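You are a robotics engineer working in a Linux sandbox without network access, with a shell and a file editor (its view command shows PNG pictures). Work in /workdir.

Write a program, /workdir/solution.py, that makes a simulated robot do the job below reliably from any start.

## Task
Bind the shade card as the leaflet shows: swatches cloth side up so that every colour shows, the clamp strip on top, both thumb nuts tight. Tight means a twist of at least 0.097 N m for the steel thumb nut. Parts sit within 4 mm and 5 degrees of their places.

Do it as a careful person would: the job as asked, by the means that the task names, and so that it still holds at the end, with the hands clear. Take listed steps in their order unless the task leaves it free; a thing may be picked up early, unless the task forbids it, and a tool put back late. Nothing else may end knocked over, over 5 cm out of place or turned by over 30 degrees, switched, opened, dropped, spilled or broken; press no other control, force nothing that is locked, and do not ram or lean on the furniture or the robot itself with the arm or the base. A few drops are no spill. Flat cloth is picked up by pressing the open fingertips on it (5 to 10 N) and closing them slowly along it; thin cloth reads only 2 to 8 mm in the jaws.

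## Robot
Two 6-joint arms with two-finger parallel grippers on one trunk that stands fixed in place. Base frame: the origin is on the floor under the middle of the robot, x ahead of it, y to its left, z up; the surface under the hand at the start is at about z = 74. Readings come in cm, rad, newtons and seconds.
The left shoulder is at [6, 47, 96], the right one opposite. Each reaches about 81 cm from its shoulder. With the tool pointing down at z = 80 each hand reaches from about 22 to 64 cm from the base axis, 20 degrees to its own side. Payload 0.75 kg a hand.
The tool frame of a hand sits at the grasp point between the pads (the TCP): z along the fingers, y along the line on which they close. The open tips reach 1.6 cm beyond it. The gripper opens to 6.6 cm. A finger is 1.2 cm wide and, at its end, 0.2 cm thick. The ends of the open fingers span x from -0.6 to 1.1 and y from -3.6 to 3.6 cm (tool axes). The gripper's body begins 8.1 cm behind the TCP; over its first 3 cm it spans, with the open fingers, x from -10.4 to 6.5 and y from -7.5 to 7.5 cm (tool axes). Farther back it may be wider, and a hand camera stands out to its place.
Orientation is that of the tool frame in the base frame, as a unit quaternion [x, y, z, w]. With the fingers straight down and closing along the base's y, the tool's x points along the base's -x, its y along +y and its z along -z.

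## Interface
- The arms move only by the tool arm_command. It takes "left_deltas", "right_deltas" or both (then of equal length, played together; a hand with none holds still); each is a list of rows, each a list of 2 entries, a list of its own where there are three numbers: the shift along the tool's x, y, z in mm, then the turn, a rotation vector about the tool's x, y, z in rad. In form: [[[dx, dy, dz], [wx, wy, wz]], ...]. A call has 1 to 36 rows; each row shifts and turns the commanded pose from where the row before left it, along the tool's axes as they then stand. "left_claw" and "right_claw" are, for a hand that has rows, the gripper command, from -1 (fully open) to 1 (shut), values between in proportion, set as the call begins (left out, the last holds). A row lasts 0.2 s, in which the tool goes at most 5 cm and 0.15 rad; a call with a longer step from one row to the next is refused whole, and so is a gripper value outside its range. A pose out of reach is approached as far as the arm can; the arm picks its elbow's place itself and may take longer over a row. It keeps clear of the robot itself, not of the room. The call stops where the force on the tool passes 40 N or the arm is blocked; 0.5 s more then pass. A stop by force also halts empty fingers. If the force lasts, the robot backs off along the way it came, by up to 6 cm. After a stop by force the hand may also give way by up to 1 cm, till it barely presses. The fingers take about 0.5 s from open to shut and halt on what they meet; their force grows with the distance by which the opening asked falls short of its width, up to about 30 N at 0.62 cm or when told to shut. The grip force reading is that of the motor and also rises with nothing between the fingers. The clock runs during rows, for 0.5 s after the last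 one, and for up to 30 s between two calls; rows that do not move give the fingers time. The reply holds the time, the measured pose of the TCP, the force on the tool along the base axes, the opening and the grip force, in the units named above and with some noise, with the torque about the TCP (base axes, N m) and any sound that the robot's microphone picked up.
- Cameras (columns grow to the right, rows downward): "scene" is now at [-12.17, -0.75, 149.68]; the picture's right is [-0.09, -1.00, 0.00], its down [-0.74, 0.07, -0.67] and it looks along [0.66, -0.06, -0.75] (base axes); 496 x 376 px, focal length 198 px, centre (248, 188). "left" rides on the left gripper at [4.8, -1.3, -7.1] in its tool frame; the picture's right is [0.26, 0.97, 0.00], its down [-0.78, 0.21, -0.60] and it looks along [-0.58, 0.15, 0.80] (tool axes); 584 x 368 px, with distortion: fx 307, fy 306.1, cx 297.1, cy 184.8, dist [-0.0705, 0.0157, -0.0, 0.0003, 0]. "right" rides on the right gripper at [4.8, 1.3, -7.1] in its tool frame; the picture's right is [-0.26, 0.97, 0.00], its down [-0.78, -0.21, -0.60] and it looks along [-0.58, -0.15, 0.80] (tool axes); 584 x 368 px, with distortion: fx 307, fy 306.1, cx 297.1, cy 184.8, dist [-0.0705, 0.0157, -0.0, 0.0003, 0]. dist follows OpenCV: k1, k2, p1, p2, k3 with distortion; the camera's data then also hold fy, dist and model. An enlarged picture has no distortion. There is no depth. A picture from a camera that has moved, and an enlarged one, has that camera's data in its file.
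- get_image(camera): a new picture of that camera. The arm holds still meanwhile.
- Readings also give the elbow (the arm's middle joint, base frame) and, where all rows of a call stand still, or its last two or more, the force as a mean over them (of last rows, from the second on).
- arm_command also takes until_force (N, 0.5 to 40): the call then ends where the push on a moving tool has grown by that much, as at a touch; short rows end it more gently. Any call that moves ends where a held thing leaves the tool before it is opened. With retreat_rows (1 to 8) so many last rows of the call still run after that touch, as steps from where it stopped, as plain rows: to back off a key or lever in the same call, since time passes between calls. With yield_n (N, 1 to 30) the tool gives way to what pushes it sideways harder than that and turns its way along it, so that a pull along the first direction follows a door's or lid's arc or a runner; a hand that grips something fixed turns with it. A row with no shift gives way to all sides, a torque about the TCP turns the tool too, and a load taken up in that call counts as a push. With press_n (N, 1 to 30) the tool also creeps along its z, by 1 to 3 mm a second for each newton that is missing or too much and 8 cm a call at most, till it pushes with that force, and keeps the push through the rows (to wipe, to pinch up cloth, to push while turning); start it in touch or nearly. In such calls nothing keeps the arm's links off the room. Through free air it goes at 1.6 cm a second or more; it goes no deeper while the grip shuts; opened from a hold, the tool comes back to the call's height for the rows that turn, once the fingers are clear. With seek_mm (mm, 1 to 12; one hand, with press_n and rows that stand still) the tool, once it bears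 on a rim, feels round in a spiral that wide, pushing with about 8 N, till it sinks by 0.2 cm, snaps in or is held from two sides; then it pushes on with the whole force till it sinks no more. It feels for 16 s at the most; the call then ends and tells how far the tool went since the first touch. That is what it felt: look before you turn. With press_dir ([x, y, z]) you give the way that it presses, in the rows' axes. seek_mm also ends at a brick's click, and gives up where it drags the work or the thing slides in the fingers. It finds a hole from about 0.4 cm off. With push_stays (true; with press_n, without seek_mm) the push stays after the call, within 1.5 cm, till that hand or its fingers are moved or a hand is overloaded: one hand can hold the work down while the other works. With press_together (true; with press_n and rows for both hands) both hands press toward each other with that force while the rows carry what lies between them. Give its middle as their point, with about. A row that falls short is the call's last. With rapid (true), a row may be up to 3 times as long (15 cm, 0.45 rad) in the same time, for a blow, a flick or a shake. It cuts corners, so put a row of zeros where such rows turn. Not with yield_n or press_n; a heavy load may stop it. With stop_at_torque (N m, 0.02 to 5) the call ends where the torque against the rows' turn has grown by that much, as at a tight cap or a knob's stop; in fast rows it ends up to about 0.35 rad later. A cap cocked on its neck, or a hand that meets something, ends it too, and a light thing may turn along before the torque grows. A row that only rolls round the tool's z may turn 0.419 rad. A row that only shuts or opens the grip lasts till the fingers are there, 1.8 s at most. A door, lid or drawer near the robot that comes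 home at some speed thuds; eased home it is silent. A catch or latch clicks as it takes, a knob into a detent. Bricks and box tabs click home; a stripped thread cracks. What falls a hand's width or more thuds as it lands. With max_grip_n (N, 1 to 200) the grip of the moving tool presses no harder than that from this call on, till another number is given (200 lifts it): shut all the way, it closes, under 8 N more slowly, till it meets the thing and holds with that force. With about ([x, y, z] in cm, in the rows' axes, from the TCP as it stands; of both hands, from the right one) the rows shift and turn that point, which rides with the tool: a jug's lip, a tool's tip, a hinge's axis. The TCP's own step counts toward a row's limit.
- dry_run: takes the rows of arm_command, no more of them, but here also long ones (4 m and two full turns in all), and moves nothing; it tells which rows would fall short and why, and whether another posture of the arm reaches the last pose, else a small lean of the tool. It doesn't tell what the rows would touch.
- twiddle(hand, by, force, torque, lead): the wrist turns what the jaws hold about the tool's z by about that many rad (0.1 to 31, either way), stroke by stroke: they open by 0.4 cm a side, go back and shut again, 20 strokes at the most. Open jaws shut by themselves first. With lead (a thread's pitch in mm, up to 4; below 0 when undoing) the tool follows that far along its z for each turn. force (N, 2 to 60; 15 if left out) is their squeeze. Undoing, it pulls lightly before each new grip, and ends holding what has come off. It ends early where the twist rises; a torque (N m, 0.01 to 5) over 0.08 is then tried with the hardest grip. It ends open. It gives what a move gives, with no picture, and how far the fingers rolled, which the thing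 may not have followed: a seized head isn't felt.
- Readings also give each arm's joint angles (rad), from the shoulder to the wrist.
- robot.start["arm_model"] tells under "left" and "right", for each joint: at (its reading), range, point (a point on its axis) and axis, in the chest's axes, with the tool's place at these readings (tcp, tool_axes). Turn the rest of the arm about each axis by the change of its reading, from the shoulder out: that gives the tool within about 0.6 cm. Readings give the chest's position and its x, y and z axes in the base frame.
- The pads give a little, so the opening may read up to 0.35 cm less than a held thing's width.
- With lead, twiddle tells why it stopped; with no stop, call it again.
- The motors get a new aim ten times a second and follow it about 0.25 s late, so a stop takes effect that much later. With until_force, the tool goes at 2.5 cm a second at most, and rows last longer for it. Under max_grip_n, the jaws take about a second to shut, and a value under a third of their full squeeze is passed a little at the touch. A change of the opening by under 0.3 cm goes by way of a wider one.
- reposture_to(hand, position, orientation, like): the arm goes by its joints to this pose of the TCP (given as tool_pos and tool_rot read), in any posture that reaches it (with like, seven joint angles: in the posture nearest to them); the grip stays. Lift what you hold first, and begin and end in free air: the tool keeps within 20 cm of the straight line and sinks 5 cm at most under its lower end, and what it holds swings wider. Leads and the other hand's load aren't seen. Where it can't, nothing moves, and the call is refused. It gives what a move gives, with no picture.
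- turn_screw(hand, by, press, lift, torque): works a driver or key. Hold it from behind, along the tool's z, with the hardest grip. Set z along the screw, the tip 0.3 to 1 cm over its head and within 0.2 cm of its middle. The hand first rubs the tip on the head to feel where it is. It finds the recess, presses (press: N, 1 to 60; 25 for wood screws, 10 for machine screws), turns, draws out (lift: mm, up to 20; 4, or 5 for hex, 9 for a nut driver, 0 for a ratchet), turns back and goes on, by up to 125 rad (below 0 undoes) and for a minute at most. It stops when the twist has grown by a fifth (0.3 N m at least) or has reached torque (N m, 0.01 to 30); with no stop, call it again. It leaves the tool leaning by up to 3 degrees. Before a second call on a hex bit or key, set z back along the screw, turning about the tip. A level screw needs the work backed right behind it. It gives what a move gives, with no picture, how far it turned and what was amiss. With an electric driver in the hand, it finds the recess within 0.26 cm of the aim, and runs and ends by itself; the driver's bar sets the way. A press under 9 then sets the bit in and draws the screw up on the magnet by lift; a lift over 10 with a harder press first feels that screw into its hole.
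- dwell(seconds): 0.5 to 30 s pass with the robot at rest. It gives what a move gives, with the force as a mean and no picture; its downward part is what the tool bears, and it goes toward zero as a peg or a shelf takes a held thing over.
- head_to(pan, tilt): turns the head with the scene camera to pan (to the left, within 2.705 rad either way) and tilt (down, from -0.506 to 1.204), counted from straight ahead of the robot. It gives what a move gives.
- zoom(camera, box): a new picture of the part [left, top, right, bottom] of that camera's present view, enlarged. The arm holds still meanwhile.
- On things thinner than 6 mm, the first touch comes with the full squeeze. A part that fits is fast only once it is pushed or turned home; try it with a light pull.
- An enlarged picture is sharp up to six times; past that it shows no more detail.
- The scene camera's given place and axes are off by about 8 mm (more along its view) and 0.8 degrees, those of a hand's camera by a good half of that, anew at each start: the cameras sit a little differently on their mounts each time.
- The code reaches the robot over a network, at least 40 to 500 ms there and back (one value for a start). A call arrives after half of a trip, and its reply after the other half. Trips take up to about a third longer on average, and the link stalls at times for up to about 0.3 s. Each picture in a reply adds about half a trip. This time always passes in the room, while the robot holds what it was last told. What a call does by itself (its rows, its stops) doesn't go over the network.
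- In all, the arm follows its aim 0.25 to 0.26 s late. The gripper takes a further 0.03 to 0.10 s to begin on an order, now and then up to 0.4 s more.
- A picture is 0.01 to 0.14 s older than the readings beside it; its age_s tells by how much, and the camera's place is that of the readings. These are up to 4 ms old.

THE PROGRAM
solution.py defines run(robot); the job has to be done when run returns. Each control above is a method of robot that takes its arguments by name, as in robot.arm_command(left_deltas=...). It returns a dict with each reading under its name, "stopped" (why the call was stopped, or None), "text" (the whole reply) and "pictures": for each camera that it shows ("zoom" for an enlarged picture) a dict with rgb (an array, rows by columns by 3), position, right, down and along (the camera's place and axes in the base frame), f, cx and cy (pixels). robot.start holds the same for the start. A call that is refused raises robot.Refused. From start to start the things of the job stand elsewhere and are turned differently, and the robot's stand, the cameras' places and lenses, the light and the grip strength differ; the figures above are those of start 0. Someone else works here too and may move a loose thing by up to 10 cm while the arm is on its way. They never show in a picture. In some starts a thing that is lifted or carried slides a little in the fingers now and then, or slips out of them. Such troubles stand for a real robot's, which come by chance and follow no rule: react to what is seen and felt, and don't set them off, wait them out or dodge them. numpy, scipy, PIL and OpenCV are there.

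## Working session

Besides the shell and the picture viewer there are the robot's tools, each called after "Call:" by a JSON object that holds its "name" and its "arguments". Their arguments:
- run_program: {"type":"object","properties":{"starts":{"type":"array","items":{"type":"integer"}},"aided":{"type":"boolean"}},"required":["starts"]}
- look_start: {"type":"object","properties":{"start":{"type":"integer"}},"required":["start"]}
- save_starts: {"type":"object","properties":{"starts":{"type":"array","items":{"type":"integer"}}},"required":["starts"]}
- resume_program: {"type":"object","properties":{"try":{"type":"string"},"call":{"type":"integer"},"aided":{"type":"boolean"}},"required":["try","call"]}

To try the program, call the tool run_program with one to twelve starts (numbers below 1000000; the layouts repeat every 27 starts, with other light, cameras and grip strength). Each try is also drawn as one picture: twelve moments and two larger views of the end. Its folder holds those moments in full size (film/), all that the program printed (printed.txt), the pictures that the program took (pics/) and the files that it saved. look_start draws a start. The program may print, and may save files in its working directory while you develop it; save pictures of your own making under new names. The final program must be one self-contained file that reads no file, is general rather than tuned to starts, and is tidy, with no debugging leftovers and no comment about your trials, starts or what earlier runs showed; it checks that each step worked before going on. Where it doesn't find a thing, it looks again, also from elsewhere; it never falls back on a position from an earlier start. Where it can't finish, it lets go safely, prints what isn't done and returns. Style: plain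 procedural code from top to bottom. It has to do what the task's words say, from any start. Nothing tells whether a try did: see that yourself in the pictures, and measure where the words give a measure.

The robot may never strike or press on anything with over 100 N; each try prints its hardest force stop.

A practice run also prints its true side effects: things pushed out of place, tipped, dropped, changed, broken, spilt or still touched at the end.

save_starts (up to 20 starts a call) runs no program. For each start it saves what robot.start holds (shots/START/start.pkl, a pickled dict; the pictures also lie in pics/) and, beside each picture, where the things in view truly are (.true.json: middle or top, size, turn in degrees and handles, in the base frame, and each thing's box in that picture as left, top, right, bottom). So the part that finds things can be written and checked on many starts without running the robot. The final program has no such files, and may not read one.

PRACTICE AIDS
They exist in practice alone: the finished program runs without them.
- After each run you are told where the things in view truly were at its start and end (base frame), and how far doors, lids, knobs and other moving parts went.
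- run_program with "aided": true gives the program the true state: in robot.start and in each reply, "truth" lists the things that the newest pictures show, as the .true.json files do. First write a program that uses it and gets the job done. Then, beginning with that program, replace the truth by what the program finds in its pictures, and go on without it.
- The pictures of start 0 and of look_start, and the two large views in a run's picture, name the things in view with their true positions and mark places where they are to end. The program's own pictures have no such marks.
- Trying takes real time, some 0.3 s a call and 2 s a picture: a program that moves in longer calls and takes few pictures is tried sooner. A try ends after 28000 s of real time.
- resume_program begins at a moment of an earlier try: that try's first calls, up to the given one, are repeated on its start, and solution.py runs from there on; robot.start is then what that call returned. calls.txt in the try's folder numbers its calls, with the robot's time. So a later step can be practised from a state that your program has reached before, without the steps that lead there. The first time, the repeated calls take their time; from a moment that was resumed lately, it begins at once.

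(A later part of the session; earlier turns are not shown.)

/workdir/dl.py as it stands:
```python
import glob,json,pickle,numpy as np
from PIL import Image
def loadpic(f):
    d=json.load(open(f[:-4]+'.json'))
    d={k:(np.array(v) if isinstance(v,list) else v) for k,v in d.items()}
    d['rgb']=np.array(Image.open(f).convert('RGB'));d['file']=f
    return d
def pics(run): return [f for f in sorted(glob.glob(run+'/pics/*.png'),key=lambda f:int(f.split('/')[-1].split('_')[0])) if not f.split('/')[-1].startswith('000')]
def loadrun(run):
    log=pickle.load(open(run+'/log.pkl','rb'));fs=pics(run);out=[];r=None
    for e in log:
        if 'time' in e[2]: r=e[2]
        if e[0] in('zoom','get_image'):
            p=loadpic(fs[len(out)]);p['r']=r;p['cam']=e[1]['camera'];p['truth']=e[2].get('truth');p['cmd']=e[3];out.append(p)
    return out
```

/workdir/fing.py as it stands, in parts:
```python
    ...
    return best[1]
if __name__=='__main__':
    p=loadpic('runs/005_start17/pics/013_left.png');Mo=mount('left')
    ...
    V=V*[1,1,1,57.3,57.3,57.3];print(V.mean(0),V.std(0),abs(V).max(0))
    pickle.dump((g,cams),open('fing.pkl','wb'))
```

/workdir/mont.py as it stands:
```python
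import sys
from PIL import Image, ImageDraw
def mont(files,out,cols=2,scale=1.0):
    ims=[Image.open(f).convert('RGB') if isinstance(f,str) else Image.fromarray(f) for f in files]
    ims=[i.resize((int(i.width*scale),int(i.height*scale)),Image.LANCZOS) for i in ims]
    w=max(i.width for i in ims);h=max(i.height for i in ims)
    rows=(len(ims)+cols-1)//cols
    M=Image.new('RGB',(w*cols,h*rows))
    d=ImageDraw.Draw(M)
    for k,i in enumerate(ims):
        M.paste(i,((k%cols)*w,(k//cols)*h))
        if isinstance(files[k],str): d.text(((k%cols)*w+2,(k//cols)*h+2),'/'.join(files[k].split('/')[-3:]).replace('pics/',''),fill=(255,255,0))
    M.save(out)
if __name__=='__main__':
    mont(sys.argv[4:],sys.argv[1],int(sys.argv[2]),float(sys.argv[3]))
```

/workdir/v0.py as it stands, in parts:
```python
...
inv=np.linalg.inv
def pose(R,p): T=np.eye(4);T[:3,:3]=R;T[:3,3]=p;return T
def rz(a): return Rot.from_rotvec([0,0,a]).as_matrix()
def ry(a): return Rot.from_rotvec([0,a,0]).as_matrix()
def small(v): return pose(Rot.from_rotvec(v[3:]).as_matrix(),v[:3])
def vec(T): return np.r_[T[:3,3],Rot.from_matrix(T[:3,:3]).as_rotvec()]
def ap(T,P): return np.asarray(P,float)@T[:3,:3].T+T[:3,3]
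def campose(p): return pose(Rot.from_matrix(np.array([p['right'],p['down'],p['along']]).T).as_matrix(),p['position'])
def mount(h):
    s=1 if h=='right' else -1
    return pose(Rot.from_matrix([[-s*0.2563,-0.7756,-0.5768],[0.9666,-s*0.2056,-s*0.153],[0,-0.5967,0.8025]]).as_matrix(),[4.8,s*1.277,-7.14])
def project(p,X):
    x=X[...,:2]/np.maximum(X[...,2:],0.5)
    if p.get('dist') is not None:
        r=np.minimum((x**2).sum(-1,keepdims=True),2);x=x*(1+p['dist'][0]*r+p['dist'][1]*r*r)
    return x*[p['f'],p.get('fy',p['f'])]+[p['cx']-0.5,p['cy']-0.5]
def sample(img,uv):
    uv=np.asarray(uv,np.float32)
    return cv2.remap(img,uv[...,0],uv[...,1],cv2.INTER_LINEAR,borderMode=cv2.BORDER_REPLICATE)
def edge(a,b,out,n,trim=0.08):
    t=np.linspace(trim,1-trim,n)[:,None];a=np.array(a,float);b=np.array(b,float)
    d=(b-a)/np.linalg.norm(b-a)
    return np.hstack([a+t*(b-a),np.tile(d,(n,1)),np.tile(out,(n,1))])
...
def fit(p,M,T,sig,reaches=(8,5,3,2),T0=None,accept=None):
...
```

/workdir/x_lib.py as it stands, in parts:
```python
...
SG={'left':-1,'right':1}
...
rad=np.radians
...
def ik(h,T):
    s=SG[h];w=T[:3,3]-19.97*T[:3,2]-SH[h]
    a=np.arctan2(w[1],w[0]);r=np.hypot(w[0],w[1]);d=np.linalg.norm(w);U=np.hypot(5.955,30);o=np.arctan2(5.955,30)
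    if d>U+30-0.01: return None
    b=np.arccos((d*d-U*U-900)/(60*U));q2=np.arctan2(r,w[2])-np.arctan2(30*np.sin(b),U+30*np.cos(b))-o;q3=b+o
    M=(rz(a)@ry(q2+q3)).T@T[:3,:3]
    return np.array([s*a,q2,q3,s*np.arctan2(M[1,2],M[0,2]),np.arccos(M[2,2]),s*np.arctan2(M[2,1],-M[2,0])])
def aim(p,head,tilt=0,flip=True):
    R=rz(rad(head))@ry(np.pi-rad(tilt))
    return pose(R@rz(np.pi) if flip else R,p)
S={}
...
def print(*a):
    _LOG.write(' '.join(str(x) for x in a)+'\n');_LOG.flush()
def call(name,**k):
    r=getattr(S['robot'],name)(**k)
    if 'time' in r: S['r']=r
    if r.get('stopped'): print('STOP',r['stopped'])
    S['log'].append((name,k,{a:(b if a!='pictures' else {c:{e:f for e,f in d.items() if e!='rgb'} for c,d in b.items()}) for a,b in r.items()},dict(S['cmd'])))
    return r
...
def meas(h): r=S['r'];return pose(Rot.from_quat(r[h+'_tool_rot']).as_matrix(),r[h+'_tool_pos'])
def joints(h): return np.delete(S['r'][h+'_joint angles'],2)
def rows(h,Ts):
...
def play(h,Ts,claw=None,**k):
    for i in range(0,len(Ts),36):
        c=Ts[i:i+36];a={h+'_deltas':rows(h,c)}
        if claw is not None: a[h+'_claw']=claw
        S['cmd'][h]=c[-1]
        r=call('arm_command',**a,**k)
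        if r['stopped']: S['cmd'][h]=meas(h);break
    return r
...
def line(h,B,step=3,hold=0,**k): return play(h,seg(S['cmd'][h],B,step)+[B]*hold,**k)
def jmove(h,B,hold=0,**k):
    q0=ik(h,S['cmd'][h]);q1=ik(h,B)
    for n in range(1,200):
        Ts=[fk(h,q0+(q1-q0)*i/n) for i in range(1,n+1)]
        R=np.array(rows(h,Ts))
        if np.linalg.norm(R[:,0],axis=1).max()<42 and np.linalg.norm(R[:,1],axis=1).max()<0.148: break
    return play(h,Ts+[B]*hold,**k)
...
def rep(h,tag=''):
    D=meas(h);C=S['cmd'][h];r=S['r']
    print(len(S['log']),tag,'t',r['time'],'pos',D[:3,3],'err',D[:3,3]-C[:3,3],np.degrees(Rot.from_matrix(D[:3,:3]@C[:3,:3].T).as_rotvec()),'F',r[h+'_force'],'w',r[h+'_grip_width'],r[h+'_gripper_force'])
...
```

```bash
cd /workdir
cat > armerr.py <<'E'
from v0 import *
from dl import *
import fing
from mont import mont
g,cams=pickle.load(open('fing.pkl','rb'))
SW={'blue':(55,-22,19),'red':(55,17.5,16.2),'green':(53,37.5,13.4),'yellow':(52,-11.5,10.6),'grey':(51,27.5,7.8)}
def card(L):
    M=[edge([1.4,-2.9,0],[1.4,2.9,0],[1,0,0],14)]
    if L>3: M+=[edge([-1.4,-2.9,0],[-1.4,2.9,0],[-1,0,0],14),edge([1.4-L,-0.5,0],[1.4-L,2.9,0],[-1,0,0],8)]
    for s in(-1,1):
        M+=[edge([1.4,s*2.9,0],[-1.4,s*2.9,0],[0,s,0],7)]
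        if L>3: M+=[edge([-1.4,s*2.9,0],[3-L,s*2.9,0],[0,s,0],int(L*1.5))]
    return np.vstack(M)
Ms=[]
for x,y,L in list(SW.values())+[(59,-33,2.8)]:
    M=card(L);M[:,:3]+=[x+L/2-1.4,y,76.7 if L>3 else 76.9];Ms.append(M)
M=np.vstack(Ms)
def fmask(p,T,w):
    m=np.zeros(p['rgb'].shape[:2],np.uint8)
    for s in(-1,1):
        y=w/2
        P=[[.81,s*y,1.6],[-.18,s*y,1.6],[-3.6,s*(y+.95),-8],[-3.6,s*(y+6),-8],[1.9,s*(y+2.7),-4],[.81,s*(y+.2),1.6]]
        cv2.fillConvexPoly(m,cv2.convexHull(project(p,ap(T,P)).astype(np.int32)),1)
    return cv2.dilate(m,np.ones((15,15)))
if __name__=='__main__':
  out=[];ims=[]
  for s in(2,10,21,23):
    for p in loadrun(f'runs/006_start{s}')[7:]:
        h=p['cam'];C=campose(p)@inv(mount(h))@inv(cams[s,h]);fm=fmask(p,cams[s,h],6.6)
        I=cv2.GaussianBlur(p['rgb'].astype(np.float32),(0,0),2);G=np.sqrt((cv2.Sobel(I,-1,1,0)**2+cv2.Sobel(I,-1,0,1)**2).sum(2))**.5*(1-fm);G[[0,-1]]=0;G[:,[0,-1]]=0
        best=(-1,)
        sh=np.mgrid[-50:51:2,-50:51:2].reshape(2,-1).T
        for ro in np.radians(np.arange(-6,7,2)):
          for dz in(-1.4,-.7,0,.7,1.4):
            U=small([0,0,dz,0,0,ro])@inv(C);uv=project(p,ap(U,M[:,:3]));sc=sample(G,uv[None]+sh[:,None]).sum(1);j=sc.argmax()
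            if sc[j]>best[0]:best=(sc[j],small([0,0,0,-sh[j,1]/330,sh[j,0]/330,0])@U)
        O=pose(np.eye(3),p['position']);M2=M.copy();M2[:,:3]-=p['position']
        T,i=fit(p,M2,best[1]@O,[5,5,5,1,1,1],(12,8,8,5,3,2,2),accept=lambda uv,c:sample(fm,uv[None])[0]==0)
        Tt=O@inv(T)@cams[s,h];Tr=campose(p)@inv(mount(h))
        e=np.r_[Tt[:3,3]-Tr[:3,3],np.degrees(Rot.from_matrix(Tt[:3,:3]@Tr[:3,:3].T).as_rotvec())]
        if s==10:print(s,h,Tr[:3,3].round(1),e,i['good'].sum(),i['ok'].sum())
        out.append(dict(s=s,h=h,Tt=Tt,Tr=Tr,q=np.delete(p['r'][h+'_joint angles'],2),good=i['good'].sum(),ok=i['ok'].sum(),cmd=p['cmd'][h],file=p['file']))
  pickle.dump(out,open('armerr.pkl','wb'))
E
time python3 armerr.py
```

```text
10 left [43.6 23.2 88.3] [-0.1  -0.11  0.82 -0.17  0.64  5.99] 134 179
10 left [45.9 23.  85.4] [-0.22 -0.15  0.82 -1.64  0.85  5.93] 125 153
10 left [43.8 32.7 85.1] [ 0.19 -0.56  0.84  1.26  1.43  6.84] 112 133
10 left [45.8 28.1 88.3] [-0.25 -0.02  0.85  0.19  0.87  6.46] 208 236
10 left [51.7 30.8 88.2] [-0.25  0.22  0.85  0.31  0.82  6.48] 230 277
10 left [55.7 36.7 88.2] [-0.01  0.41  0.75  0.04  0.97  6.49] 151 172
10 left [57.9 32.9 87.8] [ 0.11  0.42  0.78 -0.98  0.97  6.5 ] 159 195
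10 left [55.8 33.  86.6] [-0.04  0.42  0.73 -2.72  0.91  5.99] 153 179
10 left [55.8 23.1 88.5] [-0.1   0.47  0.78 -2.83  0.61  5.98] 156 164
10 left [56.2 22.8 85.9] [-0.09  0.47  0.78 -2.93  0.63  5.96] 138 146
10 left [56.  23.6 85.2] [-0.07  0.44  0.77 -2.9   0.55  5.99] 140 147
10 left [55.9 23.  85.4] [-0.09  0.48  0.79 -2.93  0.57  6.  ] 135 143
10 left [55.9 22.1 85.4] [-0.09  0.47  0.8  -2.9   0.56  5.95] 129 137
10 left [56.  22.7 85.2] [-0.1   0.47  0.77 -2.94  0.51  6.01] 132 140
10 left [56.8 22.9 85.5] [-0.1   0.45  0.79 -2.88  0.6   5.97] 140 148
10 left [56.  23.1 84.6] [-0.07  0.46  0.78 -2.81  0.55  6.01] 133 140
10 left [55.9 23.1 85.4] [-0.16  0.43  0.8  -2.94 -0.    6.06] 122 129
10 left [55.9 22.9 84.3] [-0.1   0.45  0.81 -2.84  0.48  6.05] 129 137
10 left [54.  23.2 86.7] [-0.18  0.44  0.79 -4.25 -0.12  5.14] 154 161
10 left [51.6 23.  92.3] [-0.05  0.5   0.84 -2.2   0.    6.44] 159 175
10 left [43.7 22.9 86.9] [-0.09 -0.41  1.11  0.5   1.13  6.57] 140 170
10 right [ 43.9 -17.1  88.2] [ 0.14  0.39 -0.1  -0.71 -0.21 -7.17] 152 168
10 right [ 46. -17.  85.] [-0.02  0.33 -0.08  1.48 -0.62 -6.68] 135 147
10 right [ 44.  -26.8  85.1] [ 0.01  0.22 -0.09 -0.61 -0.53 -6.77] 93 100
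10 right [ 46.  -22.   88.3] [ 0.01  0.22  0.05 -0.4  -0.04 -6.91] 139 171
10 right [ 51.9 -24.8  88.3] [-0.49  1.79  1.16  7.56  1.35 -6.46] 104 215
10 right [ 56.  -30.7  88.3] [-0.02  0.13  0.04 -0.9  -0.09 -6.96] 133 164
10 right [ 58.1 -26.9  88.4] [ 0.02  0.31  0.06  0.08 -0.1  -6.95] 127 138
10 right [ 55.9 -27.   86.6] [ 0.05  0.4   0.14  2.09 -0.24 -6.24] 120 127
10 right [ 55.9 -17.   88.3] [-0.05  0.29  0.06  2.79 -0.47 -6.04] 134 155
10 right [ 56.2 -16.9  85.7] [-0.1   0.29  0.08  3.01 -0.58 -6.  ] 124 143
10 right [ 56.1 -16.   85.3] [-0.06  0.37  0.03  2.47 -0.35 -5.99] 114 134
10 right [ 56.  -16.8  84.6] [-0.07  0.35  0.04  2.6  -0.51 -6.04] 104 129
10 right [ 55.7 -17.9  83.4] [-0.07  0.24  0.06  2.83 -0.62 -6.05] 93 106
10 right [ 55.7 -17.2  84. ] [-0.08  0.3   0.06  2.79 -0.6  -6.05] 79 118
10 right [ 56.9 -16.8  85.3] [-0.07  0.25  0.07  2.98 -0.44 -5.99] 124 146
10 right [ 56.1 -17.   84.3] [-0.08  0.28  0.06  2.76 -0.56 -6.04] 93 127
10 right [ 56.  -17.   85.3] [-0.06  0.19  0.03  3.44 -1.08 -5.94] 116 133
10 right [ 55.9 -16.9  83.7] [-0.09  0.33  0.03  2.64 -0.67 -6.04] 93 115
10 right [ 54.1 -17.1  86.5] [-0.08  0.44  0.1   4.47 -0.51 -4.82] 143 173
10 right [ 52.  -16.8  92.3] [-0.06  0.34  0.06  1.53 -1.28 -6.7 ] 111 126
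10 right [ 44.  -16.9  86.7] [ 0.12  0.36 -0.11 -0.83 -0.36 -7.16] 149 165
real	0m48.450s
user	1m1.939s
sys	0m1.238s
```

```bash
cd /workdir && cat > armfit.py <<'E'
from v0 import *
import pickle
from scipy.optimize import least_squares
SH={'left':np.array([6,47,96.]),'right':np.array([6,-47,96.])};SG={'left':-1,'right':1}
def fk(h,q):
    s=SG[h];R=rz(s*q[0])@ry(q[1]);p=SH[h]+R@[5.955,0,30];R=R@ry(q[2]);p=p+R@[0,0,30]
    R=R@rz(s*q[3])@ry(q[4])@rz(s*q[5]);return pose(R,p+R@[0,0,19.97])
D=pickle.load(open('armerr.pkl','rb'))
E=np.array([vec(inv(fk(d['h'],d['q']))@d['Tr']) for d in D]);print('fk vs picture pose',E.mean(0),E.std(0)*[1,1,1,57,57,57])
for s in(2,10,21,23):
  for h in SH:
    d=[x for x in D if x['s']==s and x['h']==h and x['good']>0.72*x['ok']]
    for mode in(0,1):
        def res(x):
            o=[vec(inv(e['Tr']@inv(fk(h,e['q']))@fk(h,e['q']+mode*np.r_[x[6:11],0])@small(x[:6]))@e['Tt'])*[1,1,1,15,15,15] for e in d]
            return np.r_[np.ravel(o),x[6:]*2]
        r=least_squares(res,np.zeros(11),loss='soft_l1',f_scale=0.05);f=r.fun[:-5].reshape(-1,6)
        print(s,h,len(d),'X',r.x[:3],np.degrees(r.x[3:6]),'dq',np.degrees(r.x[6:]) if mode else '','res',1.5*np.median(abs(f),0)*[1,1,1,3.8,3.8,3.8])
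E
python3 armfit.py; sed -n 1,21p runs/006_start10/log.txt | cut -c1-140
```

```text
fk vs picture pose [ 0.01 -0.01  0.03 -0.   -0.    0.  ] [0.07 0.07 0.04 0.06 0.08 0.07]
2 left 21 X [ 0.13 -0.19  0.21] [ 1.7  -0.71  1.67] dq  res [0.08 0.13 0.1  0.43 0.45 0.18]
2 left 21 X [ 0.    0.13 -0.07] [ 0.08 -0.08  1.4 ] dq [-0.09  1.08 -1.68 -0.67  2.33] res [0.03 0.04 0.03 0.1  0.09 0.03]
2 right 20 X [ 0.26 -0.37  0.09] [-3.46  1.33 -7.15] dq  res [0.11 0.08 0.03 0.31 1.41 0.47]
2 right 20 X [ 0.1   0.03 -0.28] [-0.01 -0.04 -2.56] dq [ 1.53  2.11 -2.74 -5.09  2.92] res [0.05 0.05 0.05 0.1  0.1  0.22]
10 left 21 X [ 0.27 -0.43 -0.76] [ 0.26 -0.43 -6.61] dq  res [0.05 0.04 0.05 0.06 0.24 0.1 ]
10 left 21 X [ 0.21 -0.31 -0.94] [-0.2  0.  -6.2] dq [-0.18  0.57 -0.86  0.29  0.93] res [0.03 0.03 0.05 0.13 0.1  0.05]
10 right 19 X [-0.04 -0.26 -0.06] [-0.22  0.41  6.75] dq  res [0.04 0.13 0.04 0.5  0.26 0.25]
10 right 19 X [ 0.    0.07 -0.13] [-0.17  0.01  7.75] dq [ 0.52  0.42 -0.49 -0.9   0.16] res [0.02 0.07 0.05 0.29 0.11 0.1 ]
21 left 21 X [-0.04  0.11 -0.26] [-1.16  0.75 -0.08] dq  res [0.04 0.1  0.09 0.3  0.39 0.09]
21 left 21 X [-0.02 -0.03 -0.07] [0.13 0.11 0.13] dq [-0.07 -0.85  1.41  0.34 -2.1 ] res [0.03 0.04 0.03 0.07 0.1  0.08]
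21 right 20 X [-0.07 -0.91 -0.32] [-0.36  1.92 -4.22] dq  res [0.1  0.14 0.1  0.55 0.42 0.4 ]
21 right 20 X [ 0.01  0.09 -0.12] [-0.33 -0.12 -0.5 ] dq [ 1.55  0.19  0.04 -3.3  -0.88] res [0.04 0.04 0.04 0.16 0.12 0.24]
23 left 21 X [-0.18 -0.36 -0.1 ] [-1.   -0.46 -1.62] dq  res [0.06 0.11 0.04 0.21 0.81 0.35]
23 left 21 X [-0.03  0.02  0.03] [0.21 0.23 1.22] dq [-0.96 -0.87  1.26  2.76 -1.05] res [0.03 0.02 0.02 0.07 0.13 0.12]
23 right 19 X [-0.03 -0.54 -0.17] [-0.33  1.1  -0.51] dq  res [0.05 0.12 0.07 0.41 0.34 0.29]
23 right 19 X [ 0.03  0.07 -0.13] [-0.25  0.05  1.73] dq [ 0.96  0.28 -0.17 -1.95 -0.32] res [0.02 0.04 0.03 0.17 0.11 0.21]
11  t 11.0 pos [43.68 23.17 88.37] err [-0.32  0.17  0.37] [-0.69  0.   -0.  ] F [-9.7, 7.5, 1.1] w 6.6 0.1
13  t 12.8 pos [46.   23.03 85.48] err [ 0.    0.03 -0.52] [-0.01  0.99  0.11] F [9.1, -5.6, -1.0] w 6.6 0.1
15  t 14.8 pos [43.93 32.67 85.17] err [-0.07 -0.33 -0.83] [-0.57  0.92 -0.  ] F [11.0, -5.2, -3.8] w 6.6 0.1
17  t 17.4 pos [45.94 28.   88.37] err [-0.06  0.    0.37] [-0.87 -0.23  0.31] F [-2.4, 1.4, 1.7] w 6.6 0.0
19  t 19.8 pos [51.79 30.73 88.29] err [-0.21 -0.27  0.29] [-0.81 -0.    0.32] F [-13.5, 4.6, -0.8] w 6.6 0.0
21  t 22.4 pos [55.8  36.66 88.21] err [-0.2  -0.34  0.21] [-0.94 -0.1   0.39] F [-16.0, 3.1, -0.9] w 6.6 0.1
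23  t 24.7 pos [57.97 32.87 87.85] err [-0.03 -0.13 -0.15] [-0.82  0.48  0.16] F [4.8, -2.1, 0.0] w 6.6 0.2
25  t 26.8 pos [55.78 32.97 86.71] err [-0.22 -0.03 -1.29] [-0.25  1.76  0.53] F [15.0, -3.8, -2.9] w 6.6 0.1
27  t 28.8 pos [55.82 23.02 88.51] err [-0.18  0.02  0.51] [-0.78 -0.02  0.28] F [-11.8, 8.0, 1.5] w 6.6 0.1
29  t 30.4 pos [56.23 22.79 85.97] err [ 0.23 -0.21  0.97] [-0.95 -0.38  0.47] F [2.1, -0.2, 4.4] w 6.6 0.0
31  t 31.9 pos [56.04 23.6  85.25] err [ 0.04 -0.4   0.25] [-0.56  0.09  0.33] F [5.2, -4.2, 1.7] w 6.6 0.1
33  t 33.5 pos [55.94 22.95 85.49] err [-0.06 -0.05  0.49] [-0.78 -0.02  0.28] F [-11.6, 7.5, 1.3] w 6.6 0.1
35  t 35.1 pos [55.86 22.05 85.48] err [-0.14  0.05  0.48] [-0.78 -0.02  0.28] F [-10.4, 7.7, 2.1] w 6.6 0.0
37  t 36.7 pos [55.99 22.64 85.24] err [-0.01 -0.36  0.24] [-0.56  0.09  0.33] F [4.8, -3.4, 1.5] w 6.6 0.1
39  t 38.3 pos [56.8  22.81 85.53] err [-0.2  -0.19  0.53] [-0.75 -0.13  0.17] F [-12.3, 6.7, 0.8] w 6.6 0.0
41  t 39.9 pos [56.05 23.04 84.61] err [ 0.05  0.04 -0.39] [-0.22  0.82  0.42] F [9.4, -4.9, 0.8] w 6.6 0.0
43  t 41.7 pos [55.93 23.02 85.46] err [-0.07  0.02  0.46] [-1.02 -0.11  0.27] F [-9.8, 7.8, 0.3] w 6.6 0.2
45  t 43.5 pos [55.85 22.81 84.34] err [-0.15 -0.19 -0.66] [-0.17  0.71  0.19] F [4.9, -3.9, -1.6] w 6.6 0.0
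47  t 45.6 pos [53.95 23.19 86.74] err [-0.05  0.19 -1.26] [0.46 1.42 0.69] F [10.6, -8.4, -4.8] w 6.6 0.1
49  t 47.9 pos [51.68 22.89 92.31] err [-0.32 -0.11  0.31] [-0.5  -0.08  0.14] F [-11.1, 5.8, -1.5] w 6.6 0.1
51  t 53.4 pos [43.86 22.86 86.96] err [-0.14 -0.14 -1.04] [ 0.    1.26 -0.11] F [9.3, -6.5, -3.7] w 6.6 0.0
```

```bash
cd /workdir
cat > e3.py <<'E'
def main():
    h='right';Z=[0,0,0]
    jmove('left',aim([27,42,96],-20,0,False))
    def at(p): return aim(p,-90,28)
    jmove(h,at([29,-10,90]))
    def watch(n,tag):
        rep(h,tag)
        for i in range(n): call('dwell',seconds=0.5 if i<4 else 2);rep(h,'dw')
    line(h,at([29,-10,84]));watch(8,'down')
    line(h,at([29,-10,86]));watch(6,'up')
    line(h,at([29,-10,84]));watch(1,'down')
    line(h,at([29,-12,84]));watch(6,'-y')
    line(h,at([31,-12,84]));watch(6,'+x')
    p=np.array([31,-12,84.])
    for d in([-1,0,0],[0,1,0],[0,0,1],[0,0,-1],[0,-1,0]):
        for i in range(8): p+=0.15*np.array(d);line(h,at(p));rep(h,str(d))
    # decaying joint dither
    rng=np.random.default_rng(0)
    for k in range(8):
        T=at(np.array([29,-10,85])+rng.uniform(-1.5,1.5,3));q=ik(h,T)
        line(h,T);rep(h,'go')
        A=np.array([0.008,0.02,0.02,0.012,0.02,0.01])
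        Ts=[]
        for i in range(8): Ts+=[fk(h,q+A*(1-i/8)*(-1)**i)]*(1+k%2)
        play(h,Ts+[T]);rep(h,'dith');call('dwell',seconds=2);rep(h,'dw')
    call('head_to',pan=1.5,tilt=0)
E
cat x_lib.py e3.py > solution.py
cat > ctl.py <<'E'
import sys,glob
exec(open('x_lib.py').read().split('S={}')[0])
for run in sys.argv[1:]:
    log=pickle.load(open(run+'/log.pkl','rb'));h='right';o=[]
    for name,k,r,cmd in log:
        if 'time' not in r or not(name=='dwell' or 'right_deltas' in k): continue
        T=pose(Rot.from_quat(r[h+'_tool_rot']).as_matrix(),r[h+'_tool_pos']);q=ik(h,T);qc=ik(h,cmd[h])
        J=[]
        for i in range(6):
            U=fk(h,q+np.eye(6)[i]*1e-5);J.append(np.r_[(U[:3,3]-T[:3,3])/100,Rot.from_matrix(U[:3,:3]@T[:3,:3].T).as_rotvec()]/1e-5)
        tau=-np.array(J)@np.r_[r.get(h+'_mean force',r[h+'_force']),r[h+'_wrist_torque']]
        print('%5.1f'%r['time'],name[0],len(k.get('right_deltas',[])),np.round((T[:3,3]-cmd[h][:3,3])*100).astype(int),np.round((qc-q)*1000).astype(int),np.round(tau*10).astype(int)[:5])
E
```

```text
(no output)
```

Call:
{"name": "run_program", "arguments": {"starts": [15], "aided": true}}

```text
start 15: the program ran to its end; ended at 153 s after 99 calls; force stops 0; side effects: none; picture: runs/007_start15/film.png
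truly, at the start (base frame, cm): shade card base middle [55.0, 3.0, 77.3], turned -90.0 degrees; blue swatch middle [55.0, -22.0, 76.6], turned -90.0 degrees; red swatch middle [55.0, 17.5, 76.6], turned -90.0 degrees; green swatch middle [53.0, 37.5, 76.6], turned -90.0 degrees; yellow swatch middle [52.0, -11.5, 76.6], turned -90.0 degrees; grey swatch middle [51.0, 27.5, 76.6], turned -90.0 degrees; clamp strip middle [59.0, -33.0, 76.6], turned -90.0 degrees; steel thumb nut middle [41.1, -26.0, 75.9], turned -168.0 degrees; steel thumb nut middle [58.6, -5.2, 75.9], turned 131.0 degrees; swatch board middle [55.0, 3.0, 75.2], turned -90.0 degrees
truly, at the end (base frame, cm): shade card base middle [55.0, 3.0, 77.3], turned -90.0 degrees; blue swatch middle [55.0, -22.0, 76.6], turned -90.0 degrees; red swatch middle [55.0, 17.5, 76.6], turned -90.0 degrees; green swatch middle [53.0, 37.5, 76.6], turned -90.0 degrees; yellow swatch middle [52.0, -11.5, 76.6], turned -90.0 degrees; grey swatch middle [51.0, 27.5, 76.6], turned -90.0 degrees; swatch board middle [55.0, 3.0, 75.2], turned -90.0 degrees
```

```bash
cd /workdir && python3 ctl.py runs/007_start15 | tr -s ' ' | sed 's/\[ /[/g'
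```

```text
 5.5 a 12 [11 -11 29] [3 7 -2 0 -2 -9] [15 -16 -46 0 -27]
 6.7 a 2 [28 32 85] [0 7 21 5 -17 0] [6 17 15 5 1]
 7.9 d 0 [27 30 74] [0 6 18 6 -13 1] [-1 20 17 3 1]
 9.1 d 0 [25 28 70] [-1 4 19 6 -15 1] [1 17 13 3 0]
 10.3 d 0 [24 30 68] [0 4 19 5 -14 1] [0 15 9 2 -3]
 11.5 d 0 [22 28 64] [-1 2 20 6 -16 -1] [0 14 7 2 -5]
 14.2 d 0 [21 25 57] [-1 3 17 6 -13 0] [1 12 5 2 -4]
 16.9 d 0 [19 23 52] [-1 1 17 5 -14 0] [0 10 2 1 -6]
 19.6 d 0 [16 21 46] [-1 1 15 5 -12 0] [2 9 0 1 -6]
 22.3 d 0 [15 20 42] [-2 1 14 6 -11 -2] [1 7 -2 1 -6]
 23.2 a 1 [-8 -27 -116] [-1 -30 4 6 -5 -3] [-2 -25 -20 -5 0]
 24.4 d 0 [-6 -25 -108] [-1 -30 6 6 -8 -3] [0 -23 -19 -3 0]
 25.6 d 0 [-4 -23 -104] [0 -28 6 4 -6 -3] [-1 -22 -16 -3 1]
 26.8 d 0 [-3 -22 -101] [-1 -27 5 5 -5 -4] [-1 -18 -11 -2 4]
 28.1 d 0 [-2 -20 -97] [-1 -28 7 7 -7 -4] [0 -18 -10 -2 4]
 30.8 d 0 [1 -15 -90] [-1 -27 9 6 -7 -3] [0 -15 -6 -1 5]
 33.5 d 0 [2 -13 -83] [-1 -25 9 6 -7 -3] [-1 -12 -2 -2 7]
 34.4 a 1 [25 32 73] [-1 4 22 6 -17 1] [2 17 14 4 0]
 35.6 d 0 [23 29 67] [-1 4 19 6 -14 0] [-2 19 17 2 1]
 36.5 a 1 [-17 5 -98] [-5 -36 22 2 -16 -5] [-7 8 45 1 29]
 37.7 d 0 [-17 -6 -96] [-4 -33 16 3 -14 -4] [-8 3 42 0 30]
 38.9 d 0 [-16 -7 -94] [-3 -32 15 1 -13 -3] [-7 -1 37 0 28]
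 40.1 d 0 [-16 -8 -93] [-3 -32 15 1 -13 -3] [-8 0 34 0 25]
 41.4 d 0 [-16 -9 -91] [-4 -30 13 4 -12 -4] [-7 -2 31 0 24]
 44.1 d 0 [-13 -9 -90] [-4 -31 14 4 -12 -4] [-6 -1 29 0 22]
 46.8 d 0 [-12 -10 -86] [-3 -29 13 2 -12 -2] [-6 -4 23 0 19]
 47.7 a 1 [-14 -1 9] [-3 3 -3 2 -2 -7] [5 -14 -38 -4 -21]
 48.9 d 0 [-3 1 14] [-2 3 0 3 -2 -5] [5 -13 -40 -4 -22]
 50.1 d 0 [-1 3 15] [-2 2 1 3 -3 -5] [4 -11 -36 -4 -20]
 51.3 d 0 [1 4 16] [-2 1 3 5 -5 -4] [4 -9 -32 -3 -18]
 52.5 d 0 [2 5 17] [-2 3 1 4 -2 -5] [4 -9 -28 -3 -16]
 55.2 d 0 [4 9 18] [-2 1 4 3 -4 -4] [3 -5 -24 -3 -15]
 57.9 d 0 [6 10 18] [-2 1 5 4 -4 -4] [3 -4 -20 -2 -12]
 58.9 a 1 [21 11 18] [1 -2 10 5 -6 -1] [1 1 -11 0 -7]
 59.8 a 1 [31 13 17] [2 -4 14 5 -7 2] [-5 14 22 1 8]
 60.7 a 1 [31 14 12] [2 -7 17 7 -10 1] [1 13 22 4 9]
 61.6 a 1 [22 3 -8] [2 -9 11 5 -6 0] [-2 11 27 4 13]
 62.5 a 1 [17 -1 -20] [1 -12 11 6 -8 -1] [-3 13 31 4 15]
 63.4 a 1 [18 -4 -25] [2 -13 12 6 -9 1] [-9 5 27 0 16]
 64.3 a 1 [22 3 -31] [1 -17 16 7 -10 0] [1 8 29 5 16]
 65.3 a 1 [24 -5 -42] [2 -18 14 7 -8 1] [-5 10 31 3 17]
 66.2 a 1 [14 -19 -43] [2 -13 4 7 -4 1] [1 -2 5 2 6]
 67.1 a 1 [14 -20 -31] [1 -9 1 8 -3 2] [7 -16 -32 0 -14]
 68.0 a 1 [16 -19 -18] [1 -6 1 9 -4 2] [7 -17 -36 -1 -18]
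 68.9 a 1 [21 -10 1] [2 -2 2 8 -3 1] [8 -16 -43 -1 -23]
 69.8 a 1 [19 -7 15] [1 3 0 7 -1 0] [7 -12 -44 -2 -26]
 70.7 a 1 [25 -10 27] [2 6 -1 8 -1 1] [10 -14 -46 -1 -27]
 71.6 a 1 [24 -4 33] [2 5 2 8 -3 1] [9 -14 -42 -1 -24]
 72.7 a 1 [20 -8 34] [2 6 0 6 -4 2] [7 -12 -43 -2 -25]
 73.6 a 1 [17 -6 22] [1 4 0 7 -2 0] [7 -11 -36 -1 -21]
 74.5 a 1 [15 -7 9] [0 1 1 8 -2 -1] [8 -15 -36 -1 -18]
 75.4 a 1 [15 -7 -5] [1 -2 1 6 -1 0] [5 -10 -28 -1 -15]
 76.3 a 1 [13 -8 -17] [1 -6 2 7 -1 -3] [8 -7 -21 1 -10]
 77.2 a 1 [10 -17 -24] [1 -7 0 7 -3 -3] [6 -17 -29 -1 -12]
 78.1 a 1 [10 -18 -37] [1 -9 -1 7 1 -3] [3 -12 -14 0 -2]
 79.0 a 1 [7 -18 -48] [0 -11 -1 6 1 -4] [2 -8 -10 0 -2]
 79.9 a 1 [1 -26 -59] [0 -13 -3 7 0 -5] [3 -22 -29 -2 -9]
 80.8 a 1 [2 -25 -42] [1 -11 -1 5 -4 -3] [0 -11 -11 -2 -3]
 81.7 a 1 [2 -24 -26] [1 -8 1 5 -8 -2] [3 -5 -7 0 -4]
 82.6 a 1 [6 -17 -12] [0 -6 3 7 -8 -2] [4 -3 -9 1 -8]
 83.5 a 1 [8 -14 2] [0 -5 6 6 -12 -1] [0 -3 -16 -2 -13]
 84.5 a 1 [14 -4 13] [1 0 4 6 -5 0] [-1 5 4 1 -1]
 85.4 a 1 [16 1 24] [0 0 7 8 -8 0] [1 11 9 3 -1]
 86.3 a 1 [17 2 35] [0 2 8 6 -10 1] [-1 4 -8 -1 -11]
 87.2 a 1 [18 4 47] [1 5 8 5 -10 2] [2 4 -10 0 -12]
 88.1 a 1 [18 21 40] [-1 0 14 5 -10 1] [-3 16 20 2 5]
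 89.0 a 1 [13 27 24] [-3 -5 18 6 -11 0] [-5 8 19 1 8]
 89.9 a 1 [9 25 7] [-2 -8 18 3 -11 -1] [-5 16 29 2 13]
 90.8 a 1 [6 23 -11] [-3 -13 19 3 -12 0] [-5 12 27 0 13]
 91.8 a 1 [-3 16 -35] [-4 -17 15 4 -9 -1] [-5 11 29 1 15]
 92.7 a 1 [-14 8 -57] [-5 -21 13 2 -9 -1] [-3 11 36 3 21]
 93.6 a 1 [-7 6 -72] [-4 -26 15 4 -9 -1] [-5 5 38 1 25]
 94.5 a 1 [-13 -1 -86] [-4 -28 13 2 -9 -2] [-8 4 42 1 29]
 95.4 a 1 [14 -7 27] [0 7 -3 7 0 -2] [7 -8 -37 -1 -24]
 97.9 a 9 [5 9 6] [-2 -2 6 4 -3 -2] [6 -7 -27 0 -18]
100.6 d 0 [7 13 6] [-2 -4 8 4 -5 -1] [3 -6 -24 -2 -16]
101.7 a 2 [5 -27 -94] [0 -21 -3 8 3 1] [-1 -15 -21 -2 -7]
105.8 a 17 [3 -17 -75] [0 -20 4 5 -4 -1] [-1 -14 -7 -2 4]
108.5 d 0 [3 -15 -70] [0 -20 6 5 -6 -1] [0 -11 -3 0 6]
109.5 a 1 [-12 -7 51] [-2 7 3 1 -15 -1] [7 -13 -43 -3 -31]
112.0 a 9 [4 5 5] [-1 -1 4 4 -2 -1] [-1 1 -8 -1 -6]
114.7 d 0 [5 5 5] [-1 -1 4 4 -2 -1] [0 -1 -7 -1 -6]
115.6 a 1 [-18 -1 49] [-4 10 -2 2 -10 -3] [7 -13 -43 -2 -31]
119.7 a 17 [18 -3 -29] [3 -12 11 3 -5 1] [-3 10 20 2 10]
122.4 d 0 [17 -3 -30] [2 -11 8 3 -2 0] [-1 2 8 1 5]
123.5 a 2 [-12 6 -113] [-3 -36 17 -1 -8 -1] [-10 5 44 0 31]
126.0 a 9 [-11 1 -68] [-4 -24 12 2 -10 -3] [-1 -2 7 -1 4]
128.7 d 0 [-10 2 -66] [-3 -24 13 2 -11 -3] [-2 -5 6 -1 6]
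129.8 a 2 [26 -10 30] [3 7 -1 7 -1 3] [7 -16 -48 -1 -28]
133.9 a 17 [4 10 -31] [-2 -12 9 4 -2 -1] [-1 5 15 1 11]
136.7 d 0 [4 8 -30] [-1 -12 10 4 -4 -1] [-3 1 13 0 11]
137.6 a 1 [-4 5 -49] [-2 -21 16 1 -12 -2] [-7 8 39 0 25]
140.1 a 9 [-3 -20 -82] [-1 -21 2 4 -1 1] [0 -6 7 1 7]
142.8 d 0 [-1 -17 -78] [-1 -20 3 5 0 1] [-2 -8 8 0 8]
143.7 a 1 [4 -50 -154] [3 -33 -6 7 6 2] [-1 -27 -14 -2 6]
147.8 a 17 [3 3 -70] [-2 -21 10 5 -2 -1] [-2 -6 6 -1 8]
150.6 d 0 [4 4 -67] [-2 -22 11 5 -4 -2] [-1 -5 6 -1 7]
```

```bash
cd /workdir
cat > e4.py <<'E'
def main():
    h='right'
    jmove('left',aim([27,42,96],-20,0,False))
    def at(p): return aim(p,-90,28)
    T=at([29,-10,88])
    call('reposture_to',hand=h,position=T[:3,3].tolist(),orientation=Rot.from_matrix(T[:3,:3]).as_quat().tolist(),like=np.insert(ik(h,T),2,0).tolist())
    S['cmd'][h]=T;rep(h,'repost');print(S['r']['text'])
    B=np.array([[3,18,12,3,7,3]]*2)/1000
    rng=np.random.default_rng(0)
    p=np.array([29,-10,85.])
    for k in range(60):
        sc=1.5 if k<20 else 0.4 if k<40 else 0.12
        p=p+rng.uniform(-sc,sc,3);p+=(np.array([29,-10,85])-p)*0.1*sc
        q0=ik(h,meas(h));q=ik(h,at(p));d=q-q0
        s=np.sign(d)*(abs(d)>0.0005)
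        mid=(B[0]-B[1])/2
        c=np.where(s>0,B[0],np.where(s<0,-B[1],mid))
        play(h,[fk(h,q0+d/2+c)]+[fk(h,q+c)]*3+[fk(h,q+mid)])
        e=q-ik(h,meas(h))
        print(np.round((meas(h)[:3,3]-p)*100).astype(int),np.round(d*1000).astype(int),np.round(e*s*1000).astype(int),np.round(B.ravel()*1000).astype(int) if k%5==4 else '')
        for i in range(6):
            if s[i]: B[int(s[i]<0),i]+=0.5*e[i]*s[i]
        if k%10==9:
            a=meas(h);call('dwell',seconds=3);print('drift',np.round((meas(h)-a)[:3,3]*100))
    call('head_to',pan=1.5,tilt=0)
E
cat x_lib.py e4.py > solution.py
```

```text
(no output)
```

Call:
{"name": "run_program", "arguments": {"starts": [14], "aided": true}}

```text
start 14: the program ran to its end; ended at 134 s after 69 calls; force stops 0; side effects: none; picture: runs/008_start14/film.png
truly, at the start (base frame, cm): shade card base middle [46.2, 2.7, 77.3], turned -92.0 degrees; blue swatch middle [55.0, -22.0, 76.6], turned -90.0 degrees; red swatch middle [55.0, 17.5, 76.6], turned -90.0 degrees; green swatch middle [53.0, 37.5, 76.6], turned -90.0 degrees; yellow swatch middle [52.0, -11.5, 76.6], turned -90.0 degrees; grey swatch middle [51.0, 27.5, 76.6], turned -90.0 degrees; clamp strip middle [59.0, -33.0, 76.6], turned -90.0 degrees; steel thumb nut middle [59.5, -28.0, 75.9], turned -99.0 degrees; steel thumb nut middle [58.2, -5.1, 75.9], turned -4.0 degrees; swatch board middle [55.0, 3.0, 75.2], turned -90.0 degrees
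truly, at the end (base frame, cm): shade card base middle [46.2, 2.7, 77.3], turned -92.0 degrees; blue swatch middle [55.0, -22.0, 76.6], turned -90.0 degrees; red swatch middle [55.0, 17.5, 76.6], turned -90.0 degrees; green swatch middle [53.0, 37.5, 76.6], turned -90.0 degrees; yellow swatch middle [52.0, -11.5, 76.6], turned -90.0 degrees; grey swatch middle [51.0, 27.5, 76.6], turned -90.0 degrees; swatch board middle [55.0, 3.0, 75.2], turned -90.0 degrees
```

```bash
cd /workdir && cat runs/008_start14/log.txt | grep -v -E "^(left|chest|head)" | tr -s ' ' | sed 's/\[ /[/g'
```

```text
2 repost t 4.5 pos [28.86 -10.39 87.53] err [-0.14 -0.39 -0.47] [-0.9 0.47 -0.45] F [-7.8, -15.0, 1.1] w 6.59 0.1
time: 4.5
right_tool_pos: [28.86, -10.39, 87.53]
right_tool_rot: [-0.683, 0.687, -0.173, -0.18]
right_force: [-7.8, -15.0, 1.1]
right_wrist_torque: [0.04, 0.07, -0.04]
right_grip_width: 6.59
right_gripper_force: 0.1
right_joint angles: [1.108, 0.684, 0.0, 1.241, -0.208, 1.677, -0.431]
right_elbow: [16.49, -25.89, 115.5]
[-23 -50 -120] [-9 42 51 -6 -111 8] [-1 -23 -10 0 -3 1] 
[-27 -41 -142] [31 -34 -34 12 43 21] [-2 30 7 0 3 -2] 
[-6 -14 -38] [-5 -8 -51 -1 25 -9] [0 7 3 -1 1 -1] 
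[-7 -18 -46] [-15 53 -71 -5 6 -14] [0 -7 6 -1 4 0] 
[-8 -23 -73] [-26 -50 50 -9 -13 -20] [-2 15 -3 2 -2 0] [2 3 7 3 11 3 3 36 20 2 5 2]
[-4 5 -9] [28 -5 -27 8 21 20] [0 5 -6 -2 -5 -1] 
[-1 -9 -28] [6 -8 53 2 -47 14] [3 4 -3 -5 -3 3] 
[0 6 -14] [22 -17 0 4 16 18] [0 4 0 -1 2 -2] 
[-6 -4 4] [-12 -32 5 -6 24 -17] [2 -4 -6 -2 3 2] 
[-8 1 -31] [-21 33 -71 -7 34 -28] [0 -10 -6 3 -5 -2] [3 3 1 0 11 3 3 48 17 2 3 3]
drift [0. 0. -2.]
[6 5 7] [-11 0 25 -5 -32 0] [0 0 3 -1 1 0] 
[4 -10 -2] [-7 13 -5 -2 -7 -5] [-1 0 2 -2 0 -1] 
[-8 -2 -4] [13 9 -62 6 52 1] [-2 -1 1 2 -1 -2] 
[-1 4 -12] [7 -4 23 6 -21 10] [0 4 3 -1 0 1] 
[-7 -6 -5] [-8 -18 39 -4 -24 -1] [1 -4 -9 0 -6 2] [2 -2 4 0 8 2 2 50 16 3 4 2]
[-2 8 -9] [-23 -13 10 -9 0 -21] [-1 4 4 4 0 -3] 
[-2 0 9] [30 -8 -13 8 27 25] [1 -2 -1 -4 -2 4] 
[-2 -6 5] [20 36 -19 5 -13 24] [-1 2 3 3 1 -4] 
[1 14 -4] [-4 -39 78 2 -40 1] [2 2 3 1 -3 2] 
[-7 -9 -8] [-23 5 30 -8 -34 -10] [2 -2 -2 -4 2 -1] [2 -2 4 1 6 3 3 50 17 4 0 2]
drift [2. 4. -1.]
[-1 1 0] [-2 -5 14 3 -13 4] [-1 1 2 -2 2 2] 
[0 -1 6] [-2 -7 7 -3 -1 -1] [-1 -3 -2 1 -2 2] 
[-5 4 2] [8 11 -16 2 9 3] [-1 2 2 0 2 -3] 
[9 9 11] [5 -6 -2 2 11 1] [1 -3 -1 0 3 -1] 
[-3 -6 -2] [4 12 -19 2 14 0] [0 1 2 -1 0 0] [2 -2 2 -1 9 2 4 48 17 3 1 2]
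[4 2 11] [2 -4 -9 -1 11 -3] [0 -2 0 -1 0 -2] 
[1 -3 4] [-7 3 -9 -2 7 -6] [0 1 1 -2 -1 0] 
[0 2 4] [0 -2 -3 2 5 -2] [0 0 -1 0 -1 0] 
[-6 1 0] [2 2 -8 1 7 1] [-1 -1 -1 -1 -2 0] 
[-6 -15 -7] [-9 -8 8 -5 -4 -8] [-1 -3 -9 1 -4 0] [2 -1 2 -2 7 2 4 47 17 2 1 2]
drift [4. 7. 8.]
[-3 -2 -7] [-2 25 -32 -1 8 -5] [1 -2 0 -1 -1 1] 
[1 -3 19] [-2 8 -32 0 21 -7] [-1 5 1 0 -2 -3] 
[5 2 -15] [9 6 -15 2 12 8] [1 -3 -1 0 3 1] 
[2 4 -6] [-4 2 -1 -1 -1 -2] [0 -4 -5 0 3 -2] 
[-3 -1 -7] [-1 11 -18 -1 4 0] [0 -4 -3 0 -4 0] [2 -3 -2 -2 7 2 3 45 15 2 0 0]
[-2 4 -7] [-1 -12 7 -1 0 -5] [0 0 -1 1 0 5] 
[5 5 -15] [7 -4 3 3 4 2] [0 3 1 0 4 -3] 
[4 -5 -2] [8 0 10 4 -6 6] [1 0 -3 1 -2 3] 
[1 -7 -2] [-3 -2 -8 -1 10 -2] [0 -1 4 -2 2 1] 
[-3 3 8] [8 8 -3 5 -3 8] [0 1 -1 -1 2 -1] [3 -5 -3 -1 8 2 4 46 16 1 -1 3]
drift [0. 1. 2.]
[3 6 0] [-1 -3 5 1 -3 -2] [0 3 5 1 3 2] 
[-1 5 -2] [-1 -4 10 1 -6 -2] [1 0 0 0 -2 2] 
[-2 -1 -7] [-3 0 4 -1 -2 -4] [0 0 -4 1 -5 1] 
[-6 2 -1] [1 1 -3 -1 5 0] [-2 0 0 -2 0 0] 
[-7 0 3] [-3 2 -2 1 -1 -1] [2 1 2 1 0 -1] [1 -5 -2 -1 7 2 4 48 15 1 -2 5]
[-3 -8 2] [-1 2 -5 2 2 1] [0 2 4 -1 0 0] 
[2 -9 8] [-2 2 -4 -2 0 -2] [-2 3 3 2 0 0] 
[1 3 11] [2 7 -7 -2 -1 0] [1 1 -2 2 2 0] 
[4 -2 0] [2 5 -1 -1 -2 1] [1 0 -1 0 0 -2] 
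[1 3 18] [0 -2 0 -1 1 -3] [0 -5 0 -1 1 -1] [2 -1 -2 0 8 1 4 48 18 3 -1 5]
drift [2. 3. 4.]
[-6 0 2] [1 1 10 2 -7 1] [-1 2 -2 0 -1 0] 
[0 -5 10] [-2 -1 1 -1 0 -1] [1 -4 -5 -3 0 -2] 
[-4 0 3] [-3 1 -2 2 2 -1] [1 1 1 0 0 -2] 
[-4 7 -5] [1 -2 5 1 -3 4] [-1 2 2 -1 0 -1] 
[5 10 16] [0 0 -4 0 4 -1] [0 0 -4 0 -2 1] [1 0 -5 -1 8 1 5 44 18 1 -1 3]
[2 1 -4] [0 -3 10 1 -2 -1] [0 0 -2 0 -3 2] 
[12 -11 -6] [-2 2 -3 0 3 -3] [-4 0 2 0 1 -1] 
[-7 5 0] [2 1 -1 -2 -1 -1] [-2 1 1 0 -2 2] 
[-11 -4 1] [-3 4 -8 -1 5 -4] [1 2 4 3 1 1] 
[2 -2 -3] [-2 6 -13 -3 6 -3] [0 -4 -4 -1 -5 -2] [0 1 -5 -1 8 1 3 44 19 3 -3 5]
drift [2. 2. 3.]
real 112.00668907165527
```

```bash
cd /workdir
cat > fric.py <<'E'
import sys,glob
exec(open('x_lib.py').read().split('S={}')[0])
from PIL import Image,ImageDraw
rows=[]
for n,run in enumerate(sorted(glob.glob('runs/00[567]*'))):
    log=pickle.load(open(run+'/log.pkl','rb'));last={}
    for name,k,r,cmd in log:
        if 'time' not in r: continue
        for h in SH:
            T=pose(Rot.from_quat(r[h+'_tool_rot']).as_matrix(),r[h+'_tool_pos']);q=ik(h,T)
            if h+'_deltas' in k and h in last and q is not None and last[h] is not None and len(k[h+'_deltas']) not in(9,17):
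                rows.append(np.r_[n,SG[h],q,q-last[h],ik(h,cmd[h])-q])
            last[h]=q
A=np.array(rows);q=A[:,2:8];d=A[:,8:14];e=A[:,14:]*1000
el=30.6*np.sin(q[:,1]+0.196);fo=30*np.sin(q[:,1]+q[:,2]);ha=np.sin(q[:,1]+q[:,2]+q[:,4])
for j in range(6):
  for s in(1,-1):
    m=(d[:,j]*s>0.02)
    X={1:np.c_[np.ones(len(q)),el,fo,ha],2:np.c_[np.ones(len(q)),fo,ha],4:np.c_[np.ones(len(q)),ha],3:np.c_[np.ones(len(q)),np.sin(q[:,3])]}.get(j,np.ones((len(q),1)))
    c=np.linalg.lstsq(X[m],e[m,j],rcond=None)[0];r=e[:,j]-X@c
    g=[(m&(A[:,0]==n)&(A[:,1]==a)) for n in range(7) for a in(-1,1)];g=[x for x in g if x.sum()>2]
    print(j,s,m.sum(),'mean',e[m,j].mean().round(1),c,'std',r[m].std().round(1),'within',np.mean([r[x].std() for x in g]).round(1),'grp',np.round([r[x].mean() for x in g]).astype(int))
E
python3 fric.py
```

```text
0 1 72 mean 2.3 [2.33] std 2.1 within 1.7 grp [ 1 -1  1  1 -2 -1  1 -1  0]
0 -1 56 mean -1.4 [-1.37] std 3.0 within 2.6 grp [-1 -2  1  1  1 -1  1 -1  1 -1]
1 1 71 mean 8.7 [33.53 -0.58 -0.48  1.5 ] std 4.2 within 3.0 grp [ 0 -1  4  0  2 -1  3  1 -1 -7  2]
1 -1 44 mean -23.7 [ 65.82  -1.02  -2.9  -11.96] std 3.9 within 2.1 grp [ 4 -1  1  1 -4 -3  2 -3  2 -1]
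2 1 88 mean 9.4 [ 9.43  0.03 -4.22] std 5.0 within 4.1 grp [-2  2 -3  1  0  1 -2  0 -3  4  7]
2 -1 91 mean -7.0 [-65.18   2.11  -2.05] std 6.0 within 4.9 grp [ 1  0 -2  3  0 -2 -2 -4  1  5  4]
3 1 38 mean -5.5 [-6.56 -7.32] std 7.7 within 3.4 grp [-6  4 -1  6 -5  5 -7  2]
3 -1 66 mean -12.6 [-11.54   2.94] std 5.8 within 3.6 grp [ 6  0 -5  3 -3  3 -3  3 -7  3]
4 1 83 mean 2.3 [ 2.36 -0.45] std 5.2 within 4.2 grp [-1  6  3  0 -1  0 -2  1  0 -6 -2]
4 -1 77 mean -7.1 [-8.01  4.25] std 4.7 within 3.9 grp [ 1 -2  3  2  0  0  2  0  0 -4 -6]
5 1 75 mean 7.0 [6.95] std 5.5 within 4.2 grp [ 0 -2  3 -2  1 -2  5  0 -6]
5 -1 86 mean 0.5 [0.53] std 5.5 within 3.8 grp [-5 -3  1  0  1 -2  3 -2  2 -2 -6]
```

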